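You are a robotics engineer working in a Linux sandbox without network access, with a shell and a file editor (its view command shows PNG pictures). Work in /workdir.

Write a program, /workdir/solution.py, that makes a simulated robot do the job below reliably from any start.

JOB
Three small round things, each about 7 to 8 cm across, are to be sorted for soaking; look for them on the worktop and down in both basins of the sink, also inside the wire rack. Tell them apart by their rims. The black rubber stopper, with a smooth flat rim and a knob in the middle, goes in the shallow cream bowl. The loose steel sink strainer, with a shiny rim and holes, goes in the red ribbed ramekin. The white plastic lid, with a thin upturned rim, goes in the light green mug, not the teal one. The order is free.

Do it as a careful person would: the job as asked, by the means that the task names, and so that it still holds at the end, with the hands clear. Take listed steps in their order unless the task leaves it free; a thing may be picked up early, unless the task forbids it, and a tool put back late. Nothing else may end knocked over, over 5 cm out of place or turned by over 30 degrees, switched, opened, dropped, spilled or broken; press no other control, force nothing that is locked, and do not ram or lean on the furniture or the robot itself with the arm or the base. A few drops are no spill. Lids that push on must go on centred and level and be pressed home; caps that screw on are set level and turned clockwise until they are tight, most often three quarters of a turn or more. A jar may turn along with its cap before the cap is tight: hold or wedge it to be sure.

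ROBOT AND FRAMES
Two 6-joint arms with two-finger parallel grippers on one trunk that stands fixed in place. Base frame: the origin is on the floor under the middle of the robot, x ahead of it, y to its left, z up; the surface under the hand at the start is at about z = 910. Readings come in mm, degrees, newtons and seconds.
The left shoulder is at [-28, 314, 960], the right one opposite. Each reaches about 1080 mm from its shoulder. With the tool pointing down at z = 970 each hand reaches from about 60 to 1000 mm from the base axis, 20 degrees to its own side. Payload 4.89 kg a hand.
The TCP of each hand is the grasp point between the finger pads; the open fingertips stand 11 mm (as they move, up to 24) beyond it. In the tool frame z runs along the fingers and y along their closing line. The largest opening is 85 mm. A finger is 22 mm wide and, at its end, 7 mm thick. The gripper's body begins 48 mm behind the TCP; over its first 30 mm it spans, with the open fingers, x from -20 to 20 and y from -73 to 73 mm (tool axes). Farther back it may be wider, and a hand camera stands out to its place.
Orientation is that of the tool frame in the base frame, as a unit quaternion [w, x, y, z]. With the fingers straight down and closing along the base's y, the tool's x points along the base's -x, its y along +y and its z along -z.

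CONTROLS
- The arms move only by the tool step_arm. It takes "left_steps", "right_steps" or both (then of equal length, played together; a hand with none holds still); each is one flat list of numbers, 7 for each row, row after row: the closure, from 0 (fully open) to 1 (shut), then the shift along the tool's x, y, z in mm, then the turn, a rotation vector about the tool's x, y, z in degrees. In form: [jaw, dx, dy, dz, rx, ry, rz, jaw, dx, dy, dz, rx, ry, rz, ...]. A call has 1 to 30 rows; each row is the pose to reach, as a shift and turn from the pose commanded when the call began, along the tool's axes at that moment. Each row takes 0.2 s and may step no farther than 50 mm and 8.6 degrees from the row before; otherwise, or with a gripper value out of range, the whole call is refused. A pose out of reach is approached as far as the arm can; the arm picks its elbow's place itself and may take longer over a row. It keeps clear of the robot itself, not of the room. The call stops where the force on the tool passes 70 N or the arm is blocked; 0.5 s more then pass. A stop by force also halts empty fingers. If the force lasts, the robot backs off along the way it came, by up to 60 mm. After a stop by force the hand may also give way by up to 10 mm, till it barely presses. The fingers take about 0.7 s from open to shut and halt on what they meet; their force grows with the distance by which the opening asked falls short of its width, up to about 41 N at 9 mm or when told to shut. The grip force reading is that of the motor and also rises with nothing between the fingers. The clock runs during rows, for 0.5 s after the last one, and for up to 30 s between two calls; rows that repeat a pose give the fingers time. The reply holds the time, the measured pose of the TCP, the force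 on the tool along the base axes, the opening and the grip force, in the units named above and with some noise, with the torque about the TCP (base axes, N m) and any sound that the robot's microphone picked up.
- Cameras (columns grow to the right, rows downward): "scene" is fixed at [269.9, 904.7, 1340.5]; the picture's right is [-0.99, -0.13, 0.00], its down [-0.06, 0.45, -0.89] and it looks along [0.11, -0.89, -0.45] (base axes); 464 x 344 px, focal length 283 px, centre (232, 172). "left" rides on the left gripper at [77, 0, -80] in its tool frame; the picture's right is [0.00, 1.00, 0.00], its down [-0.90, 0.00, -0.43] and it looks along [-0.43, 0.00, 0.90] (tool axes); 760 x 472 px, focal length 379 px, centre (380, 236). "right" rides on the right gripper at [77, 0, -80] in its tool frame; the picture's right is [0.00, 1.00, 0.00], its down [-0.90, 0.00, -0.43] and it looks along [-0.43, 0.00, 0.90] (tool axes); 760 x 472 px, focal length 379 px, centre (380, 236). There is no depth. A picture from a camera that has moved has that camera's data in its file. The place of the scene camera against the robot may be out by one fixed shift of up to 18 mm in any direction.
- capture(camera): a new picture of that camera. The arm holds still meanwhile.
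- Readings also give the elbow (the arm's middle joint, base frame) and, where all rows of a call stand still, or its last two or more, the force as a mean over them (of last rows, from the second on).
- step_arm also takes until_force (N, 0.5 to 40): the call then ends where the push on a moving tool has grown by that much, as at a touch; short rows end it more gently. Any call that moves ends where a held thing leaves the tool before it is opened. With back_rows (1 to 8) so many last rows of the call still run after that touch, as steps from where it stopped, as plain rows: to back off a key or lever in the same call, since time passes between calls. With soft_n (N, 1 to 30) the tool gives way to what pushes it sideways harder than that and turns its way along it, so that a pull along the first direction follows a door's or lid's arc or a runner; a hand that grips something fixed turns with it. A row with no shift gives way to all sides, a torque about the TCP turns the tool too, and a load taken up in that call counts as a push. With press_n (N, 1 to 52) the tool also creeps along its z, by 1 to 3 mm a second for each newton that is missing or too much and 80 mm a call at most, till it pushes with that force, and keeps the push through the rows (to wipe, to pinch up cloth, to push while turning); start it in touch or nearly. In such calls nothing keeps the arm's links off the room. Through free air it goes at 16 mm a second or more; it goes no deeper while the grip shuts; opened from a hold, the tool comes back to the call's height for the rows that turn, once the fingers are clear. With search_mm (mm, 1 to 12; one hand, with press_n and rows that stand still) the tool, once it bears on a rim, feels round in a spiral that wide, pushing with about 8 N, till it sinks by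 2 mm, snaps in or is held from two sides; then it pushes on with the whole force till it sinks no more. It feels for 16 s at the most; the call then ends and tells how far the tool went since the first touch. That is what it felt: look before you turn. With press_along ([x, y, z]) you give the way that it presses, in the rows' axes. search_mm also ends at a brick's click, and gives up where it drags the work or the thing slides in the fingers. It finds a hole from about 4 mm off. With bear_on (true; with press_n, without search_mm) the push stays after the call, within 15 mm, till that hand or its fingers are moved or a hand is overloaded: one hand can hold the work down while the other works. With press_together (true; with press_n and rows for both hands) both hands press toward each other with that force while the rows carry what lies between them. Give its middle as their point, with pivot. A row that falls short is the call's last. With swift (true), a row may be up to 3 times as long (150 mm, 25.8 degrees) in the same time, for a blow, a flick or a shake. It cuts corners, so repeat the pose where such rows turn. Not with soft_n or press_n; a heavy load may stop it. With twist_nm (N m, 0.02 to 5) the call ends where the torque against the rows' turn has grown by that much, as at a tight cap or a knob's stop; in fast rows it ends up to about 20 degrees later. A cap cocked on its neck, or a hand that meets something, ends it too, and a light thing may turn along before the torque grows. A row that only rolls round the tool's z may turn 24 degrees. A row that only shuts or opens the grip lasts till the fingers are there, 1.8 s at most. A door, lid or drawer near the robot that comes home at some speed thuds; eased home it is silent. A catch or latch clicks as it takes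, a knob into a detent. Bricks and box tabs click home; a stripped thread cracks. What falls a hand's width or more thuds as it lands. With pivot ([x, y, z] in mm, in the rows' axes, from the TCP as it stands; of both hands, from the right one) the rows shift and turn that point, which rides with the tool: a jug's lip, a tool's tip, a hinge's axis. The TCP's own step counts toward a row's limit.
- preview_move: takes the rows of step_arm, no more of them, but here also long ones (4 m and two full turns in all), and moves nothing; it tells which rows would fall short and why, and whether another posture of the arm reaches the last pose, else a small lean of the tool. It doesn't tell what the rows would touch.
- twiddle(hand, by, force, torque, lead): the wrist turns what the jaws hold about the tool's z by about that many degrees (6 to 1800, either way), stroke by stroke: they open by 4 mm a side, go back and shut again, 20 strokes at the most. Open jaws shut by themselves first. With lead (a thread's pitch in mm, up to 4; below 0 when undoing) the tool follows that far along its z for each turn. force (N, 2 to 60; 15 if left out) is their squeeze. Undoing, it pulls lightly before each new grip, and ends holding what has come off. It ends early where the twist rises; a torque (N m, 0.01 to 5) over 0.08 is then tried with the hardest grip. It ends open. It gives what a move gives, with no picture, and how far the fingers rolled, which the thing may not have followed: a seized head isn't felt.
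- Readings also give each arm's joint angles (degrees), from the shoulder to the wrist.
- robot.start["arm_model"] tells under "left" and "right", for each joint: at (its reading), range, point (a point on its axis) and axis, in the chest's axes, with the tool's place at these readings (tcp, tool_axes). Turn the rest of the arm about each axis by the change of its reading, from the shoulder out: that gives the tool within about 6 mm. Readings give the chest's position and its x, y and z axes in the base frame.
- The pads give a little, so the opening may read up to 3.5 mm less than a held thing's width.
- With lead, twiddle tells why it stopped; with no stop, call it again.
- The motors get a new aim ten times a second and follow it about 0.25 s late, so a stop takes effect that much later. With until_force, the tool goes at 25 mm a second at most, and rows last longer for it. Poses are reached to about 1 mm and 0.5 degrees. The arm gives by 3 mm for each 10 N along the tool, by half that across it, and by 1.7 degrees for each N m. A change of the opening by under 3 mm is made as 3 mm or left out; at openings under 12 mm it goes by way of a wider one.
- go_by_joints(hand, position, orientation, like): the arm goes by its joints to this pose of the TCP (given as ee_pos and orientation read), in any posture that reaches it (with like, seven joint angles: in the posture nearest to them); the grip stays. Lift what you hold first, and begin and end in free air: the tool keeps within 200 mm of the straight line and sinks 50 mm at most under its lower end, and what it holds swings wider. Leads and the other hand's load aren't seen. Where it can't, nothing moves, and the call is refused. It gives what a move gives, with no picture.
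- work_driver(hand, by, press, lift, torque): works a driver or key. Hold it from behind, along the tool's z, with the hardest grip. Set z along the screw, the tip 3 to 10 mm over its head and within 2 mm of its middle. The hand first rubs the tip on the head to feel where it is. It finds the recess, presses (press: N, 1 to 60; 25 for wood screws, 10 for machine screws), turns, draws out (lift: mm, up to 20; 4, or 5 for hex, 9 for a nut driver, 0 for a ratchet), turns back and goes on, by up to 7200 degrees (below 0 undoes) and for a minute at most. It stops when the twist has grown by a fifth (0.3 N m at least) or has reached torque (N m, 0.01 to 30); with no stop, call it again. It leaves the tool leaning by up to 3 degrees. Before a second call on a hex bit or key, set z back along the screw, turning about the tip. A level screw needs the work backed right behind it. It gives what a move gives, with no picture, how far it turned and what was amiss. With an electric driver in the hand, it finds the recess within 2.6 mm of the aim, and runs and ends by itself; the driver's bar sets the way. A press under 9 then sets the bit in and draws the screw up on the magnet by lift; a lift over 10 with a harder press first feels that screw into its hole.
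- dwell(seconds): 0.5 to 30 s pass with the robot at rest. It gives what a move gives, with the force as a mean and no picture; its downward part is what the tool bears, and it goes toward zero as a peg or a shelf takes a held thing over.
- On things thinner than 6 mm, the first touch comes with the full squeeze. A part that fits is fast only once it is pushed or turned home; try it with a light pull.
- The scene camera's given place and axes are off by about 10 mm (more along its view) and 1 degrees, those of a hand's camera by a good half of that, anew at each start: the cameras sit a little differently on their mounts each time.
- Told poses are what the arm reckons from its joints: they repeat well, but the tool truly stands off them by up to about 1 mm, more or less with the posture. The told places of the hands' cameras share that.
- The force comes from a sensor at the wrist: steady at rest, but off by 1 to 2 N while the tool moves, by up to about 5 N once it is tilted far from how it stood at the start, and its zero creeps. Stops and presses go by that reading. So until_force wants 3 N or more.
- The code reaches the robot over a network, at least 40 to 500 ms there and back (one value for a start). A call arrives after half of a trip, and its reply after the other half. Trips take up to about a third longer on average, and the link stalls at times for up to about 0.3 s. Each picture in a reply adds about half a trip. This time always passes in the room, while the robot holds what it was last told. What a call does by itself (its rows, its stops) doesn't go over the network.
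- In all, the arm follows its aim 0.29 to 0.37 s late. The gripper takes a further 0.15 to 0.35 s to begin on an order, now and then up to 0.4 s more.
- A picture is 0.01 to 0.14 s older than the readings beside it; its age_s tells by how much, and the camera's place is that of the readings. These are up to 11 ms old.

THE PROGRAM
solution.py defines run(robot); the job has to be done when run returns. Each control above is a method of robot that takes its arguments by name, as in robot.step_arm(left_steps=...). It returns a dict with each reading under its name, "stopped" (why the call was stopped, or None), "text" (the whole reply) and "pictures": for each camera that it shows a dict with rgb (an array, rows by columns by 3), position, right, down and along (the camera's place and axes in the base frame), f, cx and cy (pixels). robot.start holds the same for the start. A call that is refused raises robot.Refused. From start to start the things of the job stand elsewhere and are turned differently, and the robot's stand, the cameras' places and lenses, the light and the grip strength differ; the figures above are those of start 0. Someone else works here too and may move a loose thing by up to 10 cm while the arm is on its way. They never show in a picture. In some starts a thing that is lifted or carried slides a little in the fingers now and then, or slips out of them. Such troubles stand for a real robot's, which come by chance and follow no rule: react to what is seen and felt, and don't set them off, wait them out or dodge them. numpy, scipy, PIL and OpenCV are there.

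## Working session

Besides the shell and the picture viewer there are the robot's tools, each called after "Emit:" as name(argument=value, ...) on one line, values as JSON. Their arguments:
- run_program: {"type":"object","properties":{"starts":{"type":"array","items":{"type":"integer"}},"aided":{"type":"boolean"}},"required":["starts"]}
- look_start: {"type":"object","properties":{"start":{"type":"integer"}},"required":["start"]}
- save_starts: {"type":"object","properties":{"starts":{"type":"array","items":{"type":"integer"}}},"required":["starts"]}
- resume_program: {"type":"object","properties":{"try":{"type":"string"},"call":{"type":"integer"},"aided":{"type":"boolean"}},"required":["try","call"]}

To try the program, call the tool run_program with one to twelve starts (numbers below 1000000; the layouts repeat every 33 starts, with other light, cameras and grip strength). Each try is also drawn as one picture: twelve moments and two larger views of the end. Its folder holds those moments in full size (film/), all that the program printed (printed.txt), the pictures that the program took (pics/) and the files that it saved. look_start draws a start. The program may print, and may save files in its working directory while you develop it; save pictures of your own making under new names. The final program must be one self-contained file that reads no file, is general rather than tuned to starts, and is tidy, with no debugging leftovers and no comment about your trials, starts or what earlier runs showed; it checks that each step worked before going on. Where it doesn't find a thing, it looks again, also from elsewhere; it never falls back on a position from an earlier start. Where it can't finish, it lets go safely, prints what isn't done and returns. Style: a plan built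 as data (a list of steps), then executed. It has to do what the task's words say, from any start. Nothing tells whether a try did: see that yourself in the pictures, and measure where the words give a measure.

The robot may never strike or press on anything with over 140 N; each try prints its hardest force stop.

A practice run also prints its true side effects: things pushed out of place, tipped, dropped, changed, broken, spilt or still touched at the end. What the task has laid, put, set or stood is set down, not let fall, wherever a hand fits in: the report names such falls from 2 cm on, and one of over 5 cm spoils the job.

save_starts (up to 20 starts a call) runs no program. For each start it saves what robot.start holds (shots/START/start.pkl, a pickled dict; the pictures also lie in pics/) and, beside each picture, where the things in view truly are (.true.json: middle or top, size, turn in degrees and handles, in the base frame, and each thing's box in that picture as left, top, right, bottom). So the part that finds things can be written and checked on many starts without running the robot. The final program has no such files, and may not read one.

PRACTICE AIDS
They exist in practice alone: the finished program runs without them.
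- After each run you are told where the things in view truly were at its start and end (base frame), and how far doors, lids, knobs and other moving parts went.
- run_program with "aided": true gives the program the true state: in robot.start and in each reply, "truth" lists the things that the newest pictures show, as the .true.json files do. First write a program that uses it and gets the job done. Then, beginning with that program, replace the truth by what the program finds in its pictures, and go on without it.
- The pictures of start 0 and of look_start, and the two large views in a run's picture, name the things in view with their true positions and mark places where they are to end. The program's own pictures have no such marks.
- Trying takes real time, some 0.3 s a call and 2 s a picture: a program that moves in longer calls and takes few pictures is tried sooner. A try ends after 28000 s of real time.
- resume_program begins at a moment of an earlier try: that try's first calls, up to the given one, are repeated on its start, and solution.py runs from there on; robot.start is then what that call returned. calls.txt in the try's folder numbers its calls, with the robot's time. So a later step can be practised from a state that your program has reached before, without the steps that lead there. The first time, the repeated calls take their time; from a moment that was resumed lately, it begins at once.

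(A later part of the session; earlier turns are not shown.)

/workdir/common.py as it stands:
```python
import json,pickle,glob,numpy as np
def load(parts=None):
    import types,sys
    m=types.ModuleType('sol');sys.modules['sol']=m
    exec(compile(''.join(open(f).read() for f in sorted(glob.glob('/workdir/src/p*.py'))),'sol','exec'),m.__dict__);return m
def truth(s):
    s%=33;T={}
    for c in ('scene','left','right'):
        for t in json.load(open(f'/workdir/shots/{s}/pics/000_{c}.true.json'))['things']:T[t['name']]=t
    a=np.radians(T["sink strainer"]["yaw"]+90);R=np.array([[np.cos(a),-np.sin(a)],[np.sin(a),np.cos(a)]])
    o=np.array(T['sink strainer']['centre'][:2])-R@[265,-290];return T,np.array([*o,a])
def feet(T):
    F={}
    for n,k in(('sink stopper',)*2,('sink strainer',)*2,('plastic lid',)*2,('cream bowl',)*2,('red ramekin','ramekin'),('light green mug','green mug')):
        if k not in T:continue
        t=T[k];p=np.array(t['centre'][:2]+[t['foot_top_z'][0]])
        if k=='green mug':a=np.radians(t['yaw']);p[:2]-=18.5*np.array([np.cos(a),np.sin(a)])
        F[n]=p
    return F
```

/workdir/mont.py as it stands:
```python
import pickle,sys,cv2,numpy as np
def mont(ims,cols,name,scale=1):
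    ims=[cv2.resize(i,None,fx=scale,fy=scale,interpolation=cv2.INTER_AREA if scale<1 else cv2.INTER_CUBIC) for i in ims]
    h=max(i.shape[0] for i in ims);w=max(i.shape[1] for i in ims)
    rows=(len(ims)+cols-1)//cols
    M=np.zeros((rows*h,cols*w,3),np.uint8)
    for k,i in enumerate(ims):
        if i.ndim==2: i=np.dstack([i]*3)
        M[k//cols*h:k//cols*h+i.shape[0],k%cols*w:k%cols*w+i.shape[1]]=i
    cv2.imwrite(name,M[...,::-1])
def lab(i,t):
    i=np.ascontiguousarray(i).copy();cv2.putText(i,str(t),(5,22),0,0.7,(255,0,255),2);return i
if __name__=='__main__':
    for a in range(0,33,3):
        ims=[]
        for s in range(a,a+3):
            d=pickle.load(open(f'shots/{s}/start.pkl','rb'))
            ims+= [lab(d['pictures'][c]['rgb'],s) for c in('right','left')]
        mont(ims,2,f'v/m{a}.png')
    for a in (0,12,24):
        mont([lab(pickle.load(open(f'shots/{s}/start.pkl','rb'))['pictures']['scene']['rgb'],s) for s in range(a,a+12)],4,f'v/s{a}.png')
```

Emit:
run_program(starts=[21,22,23,24,25,26,27,28,30,31,32,13], aided=true)

```text
start 21: the program ran to its end; ended at 371 s after 101 calls; force stops 0; side effects: none; picture: runs/013_start21/film.png
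truly, at the start (base frame, mm): sink stopper middle [900.0, 483.0, 650.0], turned 173.0 degrees; cream bowl middle [669.0, -273.0, 932.0], turned -86.0 degrees; sink strainer middle [787.0, -27.0, 671.0], turned -90.0 degrees; ramekin middle [604.0, -716.0, 933.0], turned -134.0 degrees; plastic lid middle [510.0, -347.0, 915.0], turned 122.0 degrees; green mug middle [699.0, -519.0, 955.0], turned -15.0 degrees
truly, at the end (base frame, mm): sink stopper middle [670.0, -272.0, 929.0], turned 103.0 degrees; cream bowl middle [669.0, -273.0, 932.0], turned -86.0 degrees; sink strainer middle [604.0, -717.0, 951.0], turned -90.0 degrees; ramekin middle [604.0, -716.0, 933.0], turned -134.0 degrees; green mug middle [699.0, -519.0, 955.0], turned -15.0 degrees
truly, parts that move: dishwasher program dial turns from 0 (shut) to 240 (open) degrees: 0 at the start, 0 to 0 on the way, 0 at the end; temperature collar turns from 0 (shut) to 90 (open) degrees: -0 at the start, -0 to -0 on the way, -0 at the end; tap spout turns from 0 (shut) to 60 (open) degrees: 0 at the start, 0 to 0 on the way, 0 at the end; soap pump slides from 0 (shut) to 13 (open) mm: -0 at the start, -0 to -0 on the way, -0 at the end; grinding plate turns from 0 (shut) to 360 (open) degrees: 0 at the start, 0 to 0 on the way, 0 at the end; disposer button slides from 0 (shut) to 5 (open) mm: -0 at the start, -0 to -0 on the way, -0 at the end; right sink cupboard door turns from 0 (shut) to 108 (open) degrees: 0 at the start, 0 to 0 on the way, 0 at the end; right cupboard drawer slides from 0 (shut) to 555 (open) mm: 0 at the start, 0 to 0 on the way, 0 at the end
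[(True, 1.3, 0), (True, 1.5, 0), (True, 2.1, 1)]

start 22: the program ran to its end; ended at 733 s after 260 calls; force stops 0; side effects: none; picture: runs/013_start22/film.png
truly, at the start (base frame, mm): sink stopper middle [749.0, 313.0, 650.0], turned -40.0 degrees; cream bowl middle [806.0, -389.0, 932.0], turned 80.0 degrees; sink strainer middle [787.0, -77.0, 671.0], turned -90.0 degrees; ramekin middle [491.0, -530.0, 933.0], turned -41.0 degrees; plastic lid middle [436.0, -18.0, 915.0], turned 19.0 degrees; green mug middle [745.0, -601.0, 955.0], turned -121.0 degrees
truly, at the end (base frame, mm): sink stopper middle [806.0, -389.0, 929.0], turned -103.0 degrees; cream bowl middle [806.0, -389.0, 932.0], turned 80.0 degrees; sink strainer middle [492.0, -534.0, 950.0], turned -130.0 degrees; ramekin middle [492.0, -530.0, 933.0], turned -41.0 degrees; plastic lid middle [747.0, -480.0, 915.0], turned 75.0 degrees; green mug middle [745.0, -601.0, 955.0], turned -121.0 degrees
truly, parts that move: tap lever turns from 0 (shut) to 30 (open) degrees: -0 at the start, -0 to -0 on the way, -0 at the end; tap spout turns from 0 (shut) to 60 (open) degrees: 0 at the start, 0 to 0 on the way, 0 at the end; soap pump slides from 0 (shut) to 13 (open) mm: -0 at the start, -0 to -0 on the way, -0 at the end; disposer button slides from 0 (shut) to 5 (open) mm: -0 at the start, -0 to -0 on the way, -0 at the end; grinding plate turns from 0 (shut) to 360 (open) degrees: 0 at the start, 0 to 0 on the way, 0 at the end
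the plastic lid slipped out of the fingers
the plastic lid is not where it was
the plastic lid is not where it was
the plastic lid is not where it was
the left camera cannot get a view of that place
sort: the plastic lid is nowhere to be seen
the plastic lid is NOT in the light green mug
[(False, 0.3, 180), (True, 1.8, 0), (True, 1.9, 9)]

start 23: the program ran to its end; ended at 361 s after 132 calls; force stops 0; side effects: none; picture: runs/013_start23/film.png
truly, at the start (base frame, mm): sink stopper middle [501.0, 358.0, 650.0], turned 51.0 degrees; cream bowl middle [550.0, -227.0, 932.0], turned -90.0 degrees; sink strainer middle [637.0, -27.0, 671.0], turned -90.0 degrees; ramekin middle [328.0, -473.0, 933.0], turned 101.0 degrees; plastic lid middle [340.0, -74.0, 915.0], turned -58.0 degrees; green mug middle [509.0, -434.0, 955.0], turned 111.0 degrees; juice glass middle [800.0, -510.0, 956.0], turned -90.0 degrees
truly, at the end (base frame, mm): sink stopper middle [550.0, -227.0, 929.0], turned 5.0 degrees; cream bowl middle [550.0, -227.0, 932.0], turned -90.0 degrees; sink strainer middle [327.0, -473.0, 951.0], turned -148.0 degrees; ramekin middle [328.0, -473.0, 933.0], turned 101.0 degrees; plastic lid middle [534.0, -336.0, 915.0], turned -100.0 degrees; green mug middle [509.0, -434.0, 955.0], turned 111.0 degrees
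truly, parts that move: tap lever turns from 0 (shut) to 30 (open) degrees: -0 at the start, -0 to -0 on the way, -0 at the end; temperature collar turns from 0 (shut) to 90 (open) degrees: -0 at the start, -0 to -0 on the way, -0 at the end; tap spout turns from 0 (shut) to 60 (open) degrees: 0 at the start, 0 to 0 on the way, 0 at the end; disposer button slides from 0 (shut) to 5 (open) mm: -0 at the start, -0 to -0 on the way, -0 at the end; grinding plate turns from 0 (shut) to 360 (open) degrees: 0 at the start, 0 to 0 on the way, 0 at the end
the fingers missed the plastic lid
the plastic lid slipped out of the fingers
the plastic lid is not where it was
the plastic lid is not where it was
the plastic lid is not where it was
the plastic lid is not where it was
the plastic lid is not where it was
the plastic lid is not where it was
the plastic lid is not where it was
the plastic lid is not where it was
sort: the plastic lid would not go in
the plastic lid is NOT in the light green mug
[(False, 0.3, 0), (True, 1.6, 0), (True, 1.9, 2)]

start 24: the program ran to its end; ended at 376 s after 113 calls; force stops 0; side effects: none; picture: runs/013_start24/film.png
truly, at the start (base frame, mm): sink stopper middle [716.0, 624.0, 650.0], turned -163.0 degrees; cream bowl middle [748.0, -165.0, 932.0], turned -107.0 degrees; sink strainer middle [737.0, 73.0, 671.0], turned -90.0 degrees; ramekin middle [465.0, -616.0, 933.0], turned 142.0 degrees; plastic lid middle [418.0, -79.0, 915.0], turned 174.0 degrees; green mug middle [609.0, -413.0, 955.0], turned 128.0 degrees
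truly, at the end (base frame, mm): sink stopper middle [749.0, -165.0, 929.0], turned 101.0 degrees; cream bowl middle [748.0, -165.0, 932.0], turned -107.0 degrees; sink strainer middle [466.0, -618.0, 951.0], turned 179.0 degrees; ramekin middle [465.0, -616.0, 933.0], turned 143.0 degrees; plastic lid middle [620.0, -428.0, 922.0], turned 121.0 degrees; green mug middle [609.0, -413.0, 955.0], turned 128.0 degrees
truly, parts that move: tap lever turns from 0 (shut) to 30 (open) degrees: -0 at the start, -0 to -0 on the way, -0 at the end; temperature collar turns from 0 (shut) to 90 (open) degrees: -0 at the start, -0 to -0 on the way, -0 at the end; tap spout turns from 0 (shut) to 60 (open) degrees: 0 at the start, 0 to 0 on the way, 0 at the end; grinding plate turns from 0 (shut) to 360 (open) degrees: 0 at the start, 0 to 0 on the way, 0 at the end; disposer button slides from 0 (shut) to 5 (open) mm: -0 at the start, -0 to -0 on the way, -0 at the end
the plastic lid slipped out of the fingers
[(True, 1.5, 0), (True, 1.8, 0), (True, 2.1, 2)]

start 25: the program ran to its end; ended at 342 s after 98 calls; force stops 0; side effects: none; picture: runs/013_start25/film.png
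truly, at the start (base frame, mm): sink stopper middle [503.0, 345.0, 650.0], turned -146.0 degrees; cream bowl middle [618.0, -318.0, 932.0], turned 42.0 degrees; sink strainer middle [637.0, -27.0, 671.0], turned -90.0 degrees; ramekin middle [324.0, -524.0, 933.0], turned -93.0 degrees; plastic lid middle [334.0, -137.0, 915.0], turned 86.0 degrees; green mug middle [613.0, -536.0, 955.0], turned -80.0 degrees
truly, at the end (base frame, mm): sink stopper middle [618.0, -319.0, 929.0], turned -99.0 degrees; cream bowl middle [618.0, -318.0, 932.0], turned 42.0 degrees; sink strainer middle [323.0, -525.0, 951.0], turned -166.0 degrees; ramekin middle [323.0, -525.0, 933.0], turned -93.0 degrees; plastic lid middle [610.0, -519.0, 922.0], turned 42.0 degrees; green mug middle [613.0, -536.0, 955.0], turned -80.0 degrees
truly, parts that move: tap lever turns from 0 (shut) to 30 (open) degrees: -0 at the start, -0 to -0 on the way, -0 at the end; temperature collar turns from 0 (shut) to 90 (open) degrees: -0 at the start, -0 to -0 on the way, -0 at the end; tap spout turns from 0 (shut) to 60 (open) degrees: 0 at the start, 0 to 0 on the way, 0 at the end; grinding plate turns from 0 (shut) to 360 (open) degrees: 0 at the start, 0 to 0 on the way, 0 at the end; left sink cupboard door turns from 0 (shut) to 108 (open) degrees: 0 at the start, 0 to 0 on the way, 0 at the end; right sink cupboard door turns from 0 (shut) to 108 (open) degrees: 0 at the start, 0 to 0 on the way, 0 at the end
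the fingers missed the sink stopper
[(True, 1.8, 0), (True, 1.7, 0), (True, 1.9, 0)]

start 26: the program ran to its end; ended at 402 s after 104 calls; force stops 0; side effects: none; picture: runs/013_start26/film.png
truly, at the start (base frame, mm): sink stopper middle [640.0, 380.0, 650.0], turned 53.0 degrees; cream bowl middle [676.0, -235.0, 932.0], turned -28.0 degrees; sink strainer middle [688.0, 23.0, 671.0], turned -90.0 degrees; ramekin middle [337.0, -511.0, 933.0], turned 102.0 degrees; plastic lid middle [504.0, -447.0, 915.0], turned -134.0 degrees; green mug middle [666.0, -519.0, 955.0], turned -91.0 degrees; serving spoon middle [511.0, -6.0, 742.0], turned -128.0 degrees
truly, at the end (base frame, mm): sink stopper middle [675.0, -235.0, 929.0], turned 80.0 degrees; cream bowl middle [676.0, -235.0, 932.0], turned -28.0 degrees; sink strainer middle [340.0, -512.0, 950.0], turned -145.0 degrees; ramekin middle [337.0, -512.0, 933.0], turned 102.0 degrees; green mug middle [666.0, -519.0, 955.0], turned -91.0 degrees
truly, parts that move: tap lever turns from 0 (shut) to 30 (open) degrees: -0 at the start, -0 to -0 on the way, -0 at the end; temperature collar turns from 0 (shut) to 90 (open) degrees: -0 at the start, -0 to -0 on the way, -0 at the end; tap spout turns from 0 (shut) to 60 (open) degrees: 0 at the start, 0 to 0 on the way, 0 at the end; soap pump slides from 0 (shut) to 13 (open) mm: -0 at the start, -0 to -0 on the way, -0 at the end; grinding plate turns from 0 (shut) to 360 (open) degrees: 0 at the start, 0 to 0 on the way, 0 at the end; disposer button slides from 0 (shut) to 5 (open) mm: -0 at the start, -0 to -0 on the way, -0 at the end
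[(True, 1.9, 0), (True, 1.6, 0), (True, 2.1, 8)]

start 27: the program ran to its end; ended at 374 s after 100 calls; force stops 0; side effects: none; picture: runs/013_start27/film.png
truly, at the start (base frame, mm): sink stopper middle [584.0, 269.0, 650.0], turned -114.0 degrees; cream bowl middle [393.0, -586.0, 932.0], turned 99.0 degrees; sink strainer middle [687.0, -177.0, 671.0], turned -90.0 degrees; ramekin middle [428.0, -858.0, 933.0], turned -150.0 degrees; plastic lid middle [437.0, -386.0, 915.0], turned 55.0 degrees; green mug middle [672.0, -759.0, 955.0], turned 10.0 degrees
truly, at the end (base frame, mm): sink stopper middle [393.0, -586.0, 929.0], turned 150.0 degrees; cream bowl middle [393.0, -586.0, 932.0], turned 99.0 degrees; sink strainer middle [427.0, -860.0, 951.0], turned -91.0 degrees; ramekin middle [428.0, -858.0, 933.0], turned -150.0 degrees; green mug middle [672.0, -759.0, 955.0], turned 10.0 degrees
truly, parts that move: disposer button slides from 0 (shut) to 5 (open) mm: -0 at the start, -0 to -0 on the way, -0 at the end; tap lever turns from 0 (shut) to 30 (open) degrees: -0 at the start, -0 to -0 on the way, -0 at the end; temperature collar turns from 0 (shut) to 90 (open) degrees: -0 at the start, -0 to -0 on the way, -0 at the end; tap spout turns from 0 (shut) to 60 (open) degrees: 0 at the start, 0 to 0 on the way, 0 at the end; soap pump slides from 0 (shut) to 13 (open) mm: -0 at the start, -0 to -0 on the way, -0 at the end; grinding plate turns from 0 (shut) to 360 (open) degrees: 0 at the start, 0 to 0 on the way, 0 at the end
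[(True, 1.1, 0), (True, 1.9, 0), (True, 2.1, 3)]

start 28: the program ran to its end; ended at 383 s after 109 calls; force stops 0; side effects: none; picture: runs/013_start28/film.png
truly, at the start (base frame, mm): sink stopper middle [947.0, 423.0, 650.0], turned -65.0 degrees; cream bowl middle [750.0, -378.0, 932.0], turned -90.0 degrees; sink strainer middle [838.0, 23.0, 671.0], turned -90.0 degrees; ramekin middle [521.0, -297.0, 933.0], turned 71.0 degrees; plastic lid middle [754.0, -241.0, 915.0], turned -95.0 degrees; green mug middle [778.0, -557.0, 955.0], turned -76.0 degrees
truly, at the end (base frame, mm): sink stopper middle [749.0, -377.0, 929.0], turned -138.0 degrees; cream bowl middle [750.0, -378.0, 932.0], turned -90.0 degrees; sink strainer middle [516.0, -290.0, 950.0], turned -123.0 degrees; ramekin middle [518.0, -295.0, 933.0], turned 68.0 degrees; green mug middle [778.0, -557.0, 955.0], turned -76.0 degrees
truly, parts that move: dishwasher program dial turns from 0 (shut) to 240 (open) degrees: 0 at the start, 0 to 0 on the way, 0 at the end; tap lever turns from 0 (shut) to 30 (open) degrees: -0 at the start, -0 to -0 on the way, -0 at the end; temperature collar turns from 0 (shut) to 90 (open) degrees: -0 at the start, -0 to -0 on the way, -0 at the end; tap spout turns from 0 (shut) to 60 (open) degrees: 0 at the start, 0 to 0 on the way, 0 at the end; soap pump slides from 0 (shut) to 13 (open) mm: -0 at the start, -0 to -0 on the way, -0 at the end; disposer button slides from 0 (shut) to 5 (open) mm: -0 at the start, -0 to -0 on the way, -0 at the end; grinding plate turns from 0 (shut) to 360 (open) degrees: 0 at the start, 0 to 0 on the way, 0 at the end
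the plastic lid slipped out of the fingers
[(True, 1.7, 0), (True, 1.8, 0), (True, 2.0, 12)]

start 30: the program ran to its end; ended at 421 s after 127 calls; force stops 0; side effects: none; picture: runs/013_start30/film.png
truly, at the start (base frame, mm): sink stopper middle [655.0, 800.0, 650.0], turned 119.0 degrees; cream bowl middle [676.0, -85.0, 932.0], turned -109.0 degrees; sink strainer middle [688.0, 223.0, 671.0], turned -90.0 degrees; ramekin middle [470.0, -491.0, 933.0], turned 177.0 degrees; plastic lid middle [456.0, -162.0, 915.0], turned -104.0 degrees; green mug middle [628.0, -329.0, 955.0], turned -170.0 degrees
truly, at the end (base frame, mm): sink stopper middle [677.0, -86.0, 929.0], turned 44.0 degrees; cream bowl middle [676.0, -85.0, 932.0], turned -109.0 degrees; sink strainer middle [470.0, -491.0, 951.0], turned -178.0 degrees; ramekin middle [470.0, -491.0, 933.0], turned 177.0 degrees; plastic lid middle [646.0, -325.0, 922.0], turned -121.0 degrees; green mug middle [628.0, -329.0, 955.0], turned -170.0 degrees
truly, parts that move: disposer button slides from 0 (shut) to 5 (open) mm: -0 at the start, -0 to -0 on the way, -0 at the end; tap lever turns from 0 (shut) to 30 (open) degrees: -0 at the start, -0 to -0 on the way, -0 at the end; temperature collar turns from 0 (shut) to 90 (open) degrees: -0 at the start, -0 to -0 on the way, -0 at the end; tap spout turns from 0 (shut) to 60 (open) degrees: 0 at the start, 0 to 0 on the way, 0 at the end; grinding plate turns from 0 (shut) to 360 (open) degrees: 0 at the start, 0 to 0 on the way, 0 at the end
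the fingers missed the plastic lid
the sink stopper slipped out of the fingers
[(True, 1.1, 0), (True, 1.9, 0), (True, 1.9, 0)]

start 31: the program ran to its end; ended at 453 s after 130 calls; force stops 0; side effects: none; picture: runs/013_start31/film.png
truly, at the start (base frame, mm): sink stopper middle [773.0, 424.0, 650.0], turned 123.0 degrees; cream bowl middle [823.0, -372.0, 932.0], turned 146.0 degrees; sink strainer middle [837.0, -77.0, 671.0], turned -90.0 degrees; ramekin middle [515.0, -544.0, 933.0], turned 128.0 degrees; plastic lid middle [656.0, -228.0, 915.0], turned 175.0 degrees; green mug middle [819.0, -695.0, 955.0], turned 28.0 degrees
truly, at the end (base frame, mm): sink stopper middle [824.0, -371.0, 929.0], turned 25.0 degrees; cream bowl middle [823.0, -372.0, 932.0], turned 146.0 degrees; sink strainer middle [515.0, -543.0, 951.0], turned -124.0 degrees; ramekin middle [515.0, -544.0, 933.0], turned 128.0 degrees; green mug middle [819.0, -695.0, 955.0], turned 28.0 degrees
truly, parts that move: dishwasher program dial turns from 0 (shut) to 240 (open) degrees: 0 at the start, 0 to 0 on the way, 0 at the end; temperature collar turns from 0 (shut) to 90 (open) degrees: -0 at the start, -0 to -0 on the way, -0 at the end; tap spout turns from 0 (shut) to 60 (open) degrees: 0 at the start, 0 to 0 on the way, 0 at the end; grinding plate turns from 0 (shut) to 360 (open) degrees: 0 at the start, 0 to 0 on the way, 0 at the end; left sink cupboard door turns from 0 (shut) to 108 (open) degrees: 0 at the start, 0 to 0 on the way, 0 at the end; right sink cupboard door turns from 0 (shut) to 108 (open) degrees: 0 at the start, 0 to 0 on the way, 0 at the end
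the plastic lid slipped out of the fingers
[(True, 2.0, 180), (True, 1.5, 0), (True, 1.7, 2)]

start 32: the program ran to its end; ended at 386 s after 102 calls; force stops 0; side effects: none; picture: runs/013_start32/film.png
truly, at the start (base frame, mm): sink stopper middle [657.0, 442.0, 650.0], turned 174.0 degrees; cream bowl middle [746.0, -297.0, 932.0], turned 56.0 degrees; sink strainer middle [737.0, -27.0, 671.0], turned -90.0 degrees; ramekin middle [442.0, -571.0, 933.0], turned 39.0 degrees; plastic lid middle [511.0, -235.0, 915.0], turned -140.0 degrees; green mug middle [648.0, -609.0, 955.0], turned -21.0 degrees
truly, at the end (base frame, mm): sink stopper middle [748.0, -298.0, 929.0], turned 23.0 degrees; cream bowl middle [746.0, -297.0, 932.0], turned 56.0 degrees; sink strainer middle [442.0, -572.0, 951.0], turned -150.0 degrees; ramekin middle [442.0, -571.0, 933.0], turned 39.0 degrees; green mug middle [648.0, -609.0, 955.0], turned -21.0 degrees
truly, parts that move: tap lever turns from 0 (shut) to 30 (open) degrees: -0 at the start, -0 to -0 on the way, -0 at the end; temperature collar turns from 0 (shut) to 90 (open) degrees: -0 at the start, -0 to -0 on the way, -0 at the end; tap spout turns from 0 (shut) to 60 (open) degrees: 0 at the start, 0 to 0 on the way, 0 at the end; soap pump slides from 0 (shut) to 13 (open) mm: -0 at the start, -0 to -0 on the way, -0 at the end; grinding plate turns from 0 (shut) to 360 (open) degrees: 0 at the start, 0 to 0 on the way, 0 at the end; disposer button slides from 0 (shut) to 5 (open) mm: -0 at the start, -0 to -0 on the way, -0 at the end
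[(True, 1.3, 0), (True, 1.8, 0), (True, 2.0, 1)]

start 13: the program ran to its end; ended at 430 s after 108 calls; force stops 0; side effects: none; picture: runs/013_start13/film.png
truly, at the start (base frame, mm): sink stopper middle [313.0, 952.0, 650.0], turned -147.0 degrees; cream bowl middle [747.0, 158.0, 932.0], turned -128.0 degrees; sink strainer middle [647.0, 608.0, 671.0], turned -45.0 degrees; ramekin middle [1001.0, -24.0, 933.0], turned 1.0 degrees; plastic lid middle [862.0, 49.0, 915.0], turned -142.0 degrees; green mug middle [1045.0, 210.0, 955.0], turned -53.0 degrees
truly, at the end (base frame, mm): sink stopper middle [746.0, 159.0, 929.0], turned 123.0 degrees; cream bowl middle [747.0, 158.0, 932.0], turned -128.0 degrees; sink strainer middle [1001.0, -23.0, 951.0], turned -90.0 degrees; ramekin middle [1001.0, -24.0, 933.0], turned 1.0 degrees; green mug middle [1045.0, 210.0, 955.0], turned -53.0 degrees
truly, parts that move: dishwasher program dial turns from 0 (shut) to 240 (open) degrees: 0 at the start, 0 to 0 on the way, 0 at the end; tap lever turns from 0 (shut) to 30 (open) degrees: -0 at the start, -0 to -0 on the way, -0 at the end; temperature collar turns from 0 (shut) to 90 (open) degrees: -0 at the start, -0 to -0 on the way, -0 at the end; tap spout turns from 0 (shut) to 60 (open) degrees: 0 at the start, 0 to 0 on the way, 0 at the end; grinding plate turns from 0 (shut) to 360 (open) degrees: 0 at the start, 0 to 0 on the way, 0 at the end; left sink cupboard door turns from 0 (shut) to 108 (open) degrees: 0 at the start, 0 to 0 on the way, 0 at the end; right sink cupboard door turns from 0 (shut) to 108 (open) degrees: 0 at the start, 0 to 0 on the way, 0 at the end; right cupboard drawer slides from 0 (shut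) to 555 (open) mm: 0 at the start, 0 to 0 on the way, 0 at the end
[(True, 2.1, 0), (True, 1.5, 0), (True, 1.9, 2)]
```

```bash
cd /workdir && for s in 22 23 24 28 31 30; do echo == $s; grep -B4 "slipped" runs/013_start$s/trace.txt | cut -c1-190; done; echo; grep -A22 slipped runs/013_start23/trace.txt | cut -c1-170; echo;  grep -A22 slipped runs/013_start22/trace.txt | cut -c1-170
```

```text
== 22
[38 t145 cpu0] set_gap [] right tcp [435.1 -18.4 929.9] lean 0 gap 61.2 F [0.8, 0.3, 1.0] 
[39 t148 cpu1] take ['plastic lid'] right tcp [ 434.6  -19.  1020.2] lean 0 gap 61.2 F [0.9, 0.0, 0.1] 
   call 40 STOPPED stopped in row 25 (right hand): the held thing left the tool; the commanded pose is now the measured one 85.1 49.1
[40 t153 cpu0] put_in ['light green mug'] right tcp [ 764.3 -566.7 1100.9] lean 0 gap 49.1 F [0.5, -0.3, 0.2] -> raised
the plastic lid slipped out of the fingers
== 23
[46 t161 cpu0] set_gap [] right tcp [319.    8.6 930.8] lean 0 gap 61.1 F [0.4, 0.3, 0.5] 
[47 t163 cpu1] take ['plastic lid'] right tcp [ 318.5    8.2 1019.8] lean 0 gap 61.1 F [0.0, 0.2, -1.0] 
   call 48 STOPPED stopped in row 19 (right hand): the held thing left the tool; the commanded pose is now the measured one 85.1 49.5
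[48 t168 cpu0] put_in ['light green mug'] right tcp [ 540.4 -451.6 1102.8] lean 1 gap 49.5 F [0.0, -0.2, 0.1] -> raised
the plastic lid slipped out of the fingers
== 24
[37 t139 cpu0] set_gap [] right tcp [417.9 -79.3 930.4] lean 0 gap 62.0 F [0.3, 0.2, -0.2] 
[38 t142 cpu1] take ['plastic lid'] right tcp [ 417.4  -79.4 1019.8] lean 0 gap 62.0 F [0.4, -0.2, -0.5] 
   call 39 STOPPED stopped in row 5 (right hand): the held thing left the tool; the commanded pose is now the measured one 85.3 49.1
[39 t144 cpu0] put_in ['light green mug'] right tcp [ 482.4 -168.1 1042.6] lean 0 gap 49.1 F [0.7, -0.1, -0.2] -> raised
the plastic lid slipped out of the fingers
== 28
[36 t143 cpu0] set_gap [] right tcp [ 753.4 -240.1  930.4] lean 0 gap 61.2 F [0.6, 0.2, 0.7] 
[37 t146 cpu1] take ['plastic lid'] right tcp [ 752.6 -240.4 1020.2] lean 0 gap 61.2 F [0.9, 0.3, 0.2] 
   call 38 STOPPED stopped in row 8 (right hand): the held thing left the tool; the commanded pose is now the measured one 85.2 49.2
[38 t148 cpu0] put_in ['light green mug'] right tcp [ 884.5 -309.8 1025.3] lean 0 gap 49.2 F [0.5, 0.3, 0.1] -> raised
the plastic lid slipped out of the fingers
== 31
      in hand off [-1.1  0.2  5.1] tilt 0 model 0.7
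      pic 16 light green mug 1.02 [ 801.6 -701.9  910. ] err [-1.   1.8 -0. ]
   call 42 STOPPED stopped in row 4 (right hand): the held thing left the tool; the commanded pose is now the measured one 85.2 49.2
[42 t164 cpu1] put_in ['light green mug'] right tcp [ 803.8 -703.6 1111.4] lean 0 gap 49.2 F [0.7, -0.2, -0.3] -> raised
the plastic lid slipped out of the fingers
== 30
[64 t200 cpu0] set_gap [] left tcp [657.2 799.5 674.8] lean 5 gap 28.0 F [0.1, 0.1, 3.2] 
[65 t203 cpu1] take ['sink stopper'] left tcp [668.6 799.  811.5] lean 5 gap 27.6 F [-0.1, 0.5, -0.7] 
   call 67 STOPPED stopped in row 13 (left hand): the held thing left the tool; the commanded pose is now the measured one 17.8 80.5
[67 t214 cpu0] put_in ['cream bowl'] left tcp [ 532.4  -32.2 1027.1] lean 5 gap 17.8 F [0.4, 0.2, 0.3] -> raised
the sink stopper slipped out of the fingers

the plastic lid slipped out of the fingers
      pic 17 light green mug 1.26 [ 515.4 -449.7  910. ] err [-0.3  1.5  0. ]
      inside plastic lid 0.31 truth False
      pic 18 light green mug 1.20 [ 516.  -449.9  910. ] err [0.4 1.4 0. ]
      inside plastic lid 0.42 truth False
      pic 19 light green mug 1.14 [ 516.9 -450.7  910. ] err [1.3 0.6 0. ]
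      inside plastic lid 0.33 truth False
[54 t176 cpu1] lies_in ['plastic lid', 'light green mug']  -> False
      pic 20 plastic lid 0.80 [ 534.2 -336.   910. ] err [0.2 0.  0. ]
[56 t178 cpu1] look_for ['plastic lid']  -> True
[56 t178 cpu1] search ['plastic lid']  
[56 t178 cpu0] choose_leg ['plastic lid', 'light green mug']  -> ('right', None)
[57 t181 cpu0] set_gap [] right tcp [ 592.3 -464.5 1191.9] lean 16 gap 80.5 F [0.0, -0.7, 0.9] 
      pic 21 plastic lid 0.08 [ 585.6 -467.8  910. ] err [  51.6 -131.8    0. ]
[59 t186 cpu0] take ['plastic lid'] right tcp [ 534.  -336.1 1020.6] lean 0 gap 80.5 F [0.4, 0.3, -0.1] -> raised
the plastic lid is not where it was
      pic 22 plastic lid 0.63 [ 534.4 -335.7  910. ] err [0.4 0.3 0. ]
[61 t189 cpu0] look_for ['plastic lid']  -> True
[61 t189 cpu0] choose_leg ['plastic lid', 'light green mug']  -> ('right', None)
[62 t191 cpu0] set_gap [] right tcp [ 549.6 -388.1 1191.5] lean 16 gap 80.5 F [-0.4, -0.1, 0.2] 
      pic 23 plastic lid 0.17 [ 534.4 -335.7  910. ] err [0.4 0.3 0. ]
[64 t194 cpu0] take ['plastic lid'] right tcp [ 534.  -334.9 1020.1] lean 0 gap 80.5 F [-0.1, 0.3, -0.2] -> raised
the plastic lid is not where it was

the plastic lid slipped out of the fingers
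      pic 16 light green mug 1.24 [ 753.4 -585.4  910. ] err [-1.2 -0.3  0. ]
      inside plastic lid 0.37 truth False
      pic 17 light green mug 1.38 [ 754.4 -584.2  910. ] err [-0.2  1.   0. ]
      inside plastic lid 0.36 truth False
      pic 18 light green mug 1.15 [ 754.5 -585.6  910. ] err [-0.  -0.5  0. ]
      inside plastic lid 0.35 truth False
[46 t162 cpu1] lies_in ['plastic lid', 'light green mug']  -> False
      pic 23 plastic lid 0.57 [ 747.4 -478.5  910. ] err [0.4 1.5 0. ]
[56 t182 cpu3] look_for ['plastic lid']  -> True
[56 t182 cpu3] search ['plastic lid']  
[56 t182 cpu0] choose_leg ['plastic lid', 'light green mug']  -> ('right', None)
[57 t185 cpu0] set_gap [] right tcp [ 516.7 -684.4 1230.5] lean 11 gap 80.5 F [1.0, -0.4, 1.3] 
      pic 24 plastic lid 0.11 [ 746.2 -480.8  910. ] err [-0.8 -0.8  0. ]
[59 t189 cpu1] take ['plastic lid'] right tcp [ 746.6 -478.  1020.5] lean 0 gap 79.9 F [0.7, -0.4, 0.1] -> raised
the plastic lid is not where it was
[63 t196 cpu1] look_for ['plastic lid']  -> False
      pic 27 light green mug 1.29 [ 753.3 -585.1  910. ] err [-1.2  0.1  0. ]
      inside plastic lid 0.34 truth False
      pic 28 light green mug 1.35 [ 754.5 -584.6  910. ] err [-0.   0.6  0. ]
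      inside plastic lid 0.36 truth False
      pic 29 light green mug 1.14 [ 755.  -585.9  910. ] err [ 0.4 -0.8  0. ]
      inside plastic lid 0.38 truth False
```

```bash
cd /workdir && for r in runs/01[123]*; do echo -n "${r:5}: "; grep -A1 "in hand off" $r/trace.txt | grep -v "^--" | paste - - | awk '{gsub(/[][]/," "); printf "%s(%s %s %s t%s/%s) ", substr($0, match($0,/mug|bowl|ramekin/),1), $4,$5,$6,$8,$10}'; grep -c slipped $r/trace.txt; done; python3 lg.py 013_start23 20:24; cp v/a.png v/b.png; python3 lg.py 013_start22 19:27
```

```text
011_start1: 011_start2: 011_start4: 011_start5: 011_start6: 011_start7: 012_start10: b(-0.5 -0.6 2.4 t11/10.2) r(-0.1 1.4 3.5 t2/0.6) 1
012_start11: m(0.8 0.5 1.5 t0/0.4) b(1.3 0.5 0. t0/0.3) r(-1.2 -0.1 -6.9 t10/4.7) 0
012_start12: m(-0.3 -0.2 -0.1 t0/0.5) m(-0.8 -0.3 -0.6 t0/0.2) b(0.8 -0.6 -0.6 t0/0.2) r(-0.5 0. 0.3 t0/0.5) 0
012_start15: m(-0.1 -0.2 -0.8 t6/5.5) b(-0.6 -0.6 0.2 t0/0.0) r(-1. -0.1 0.4 t1/0.6) 0
012_start16: m(-0.7 -0.1 -0. t20/20.5) m(-0.7 -0.7 -0.1 t20/20.2) b(-7.3 1.4 7.9 t26/0.6) b(-7.5 1.3 7.3 t26/0.3) b(-8. 1.3 8.2 t24/0.3) b(-7.5 1.1 8.3 t23/0.3) b(-7.6 0.5 7.6 t22/0.5) b(-6.7 0.4 7.8 t20/0.6) b(-7.2 0.9 8.5 t20/0.2) b(-6.9 1. 7.7 t20/0.2) b(-1. -0. 0.3 t0/0.1) r(3.4 1.9 -1.8 t10/0.6) 1
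012_start17: m(-1.5 -1.1 -0.9 t15/15.1) b(-2.1 -0.5 1. t1/0.6) r(3. -0.2 -0.4 t0/0.1) 0
012_start18: m(-0.3 1.2 -0.7 t1/0.4) b(2.3 -0.1 6. t0/0.2) r(2.1 -0.1 -0.8 t1/0.1) 0
012_start19: m(-0.3 0.7 -0.5 t6/5.3) b(-0.3 0.4 -0.1 t0/0.2) r(-1.1 0.9 -3.6 t4/6.9) 0
012_start20: m(-0.5 -0.8 -0.5 t1/0.3) b(-2.2 0.8 0.5 t10/10.1) b(-2.2 0.8 0.6 t10/10.0) r(-0.6 -0.3 -0.6 t0/0.4) 0
012_start4: m(-1.4 -0.4 0.1 t1/0.6) m(-1.5 -0.6 0.2 t0/0.2) b(-0.4 0.9 6.5 t0/0.7) r(0. 1. -0.2 t2/0.2) 0
012_start8: m(-1.3 -0.3 -1.2 t1/0.2) b(-1.1 -0.4 0.3 t0/0.3) r(-1.1 -0.3 -1.1 t0/0.2) 0
012_start9: m(-0.3 3.1 -2.4 t1/0.4) m(-0. 2.6 -2.5 t1/0.4) b(-1.8 3.3 0.3 t5/5.0) b(-1.8 3.9 -0.3 t5/5.1) r(3.1 -0.3 -0.9 t1/0.1) 0
013_start13: m(-1.4 -0.4 -0.9 t30/30.1) b(-0.9 -0.3 0.2 t0/0.5) r(-0.5 -1.1 0.4 t6/5.6) 0
013_start21: m(1. -0.6 -0.5 t0/0.4) b(1.4 -0.1 -0.1 t10/10.5) r(0.8 0.2 0.6 t1/0.7) 0
013_start22: b(0.2 0.3 0. t0/0.1) r(-2.5 -1.6 10.2 t7/0.3) 1
013_start23: b(0.2 -0.5 0.6 t0/0.5) r(1.2 -0.4 -0.3 t5/5.2) 1
013_start24: m(-0.2 0.2 0.8 t1/0.8) b(-0.2 -0.6 -0.5 t6/5.2) r(-0.2 0.8 0.3 t0/0.5) r(-1.3 0.1 0.2 t0/0.5) 1
013_start25: m(-0.4 -0.3 -0.3 t0/0.3) b(1.6 -0.1 -0.6 t10/10.1) r(0.3 -0.2 -0.6 t7/6.7) 0
013_start26: m(-1.3 -0.7 -0.5 t1/0.1) b(0.4 -0.5 -0.5 t0/0.2) r(-0.5 1. 5. t7/0.5) 0
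013_start27: m(-0.8 -0.4 0.4 t0/0.1) b(-0.8 -0.2 2.6 t0/0.3) r(-0.2 0.1 -0.1 t0/0.2) 0
013_start28: m(-0.7 0.5 -0.9 t2/0.6) b(1.1 0.1 0.6 t0/0.4) r(-4.7 -0.6 -3.6 t11/0.8) 1
013_start30: m(-0.7 0.3 -0.4 t0/0.2) b(-0.7 -0.7 0.7 t0/0.3) r(-0.2 -0.1 -0.1 t2/0.6) 1
013_start31: m(-0.6 0.3 5.1 t1/0.7) m(-1.1 0.2 5.1 t0/0.7) m(0.3 0.4 -0.8 t180/0.3) b(-0.8 0.1 -0.1 t0/0.0) r(-0.2 1. -0.2 t2/0.0) 1
013_start32: m(-0.2 -1.7 -0.7 t1/0.7) b(-0.2 -0. -0.2 t10/10.0) b(0. 0.1 0.4 t10/10.0) r(1.3 -1.2 -0.1 t0/0.2) 0grep: runs/011_start1/trace.txt: No such file or directory
grep: runs/011_start1/trace.txt: No such file or directory
grep: runs/011_start2/trace.txt: No such file or directory
grep: runs/011_start2/trace.txt: No such file or directory
grep: runs/011_start4/trace.txt: No such file or directory
grep: runs/011_start4/trace.txt: No such file or directory
grep: runs/011_start5/trace.txt: No such file or directory
grep: runs/011_start5/trace.txt: No such file or directory
grep: runs/011_start6/trace.txt: No such file or directory
grep: runs/011_start6/trace.txt: No such file or directory
grep: runs/011_start7/trace.txt: No such file or directory
grep: runs/011_start7/trace.txt: No such file or directory
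```

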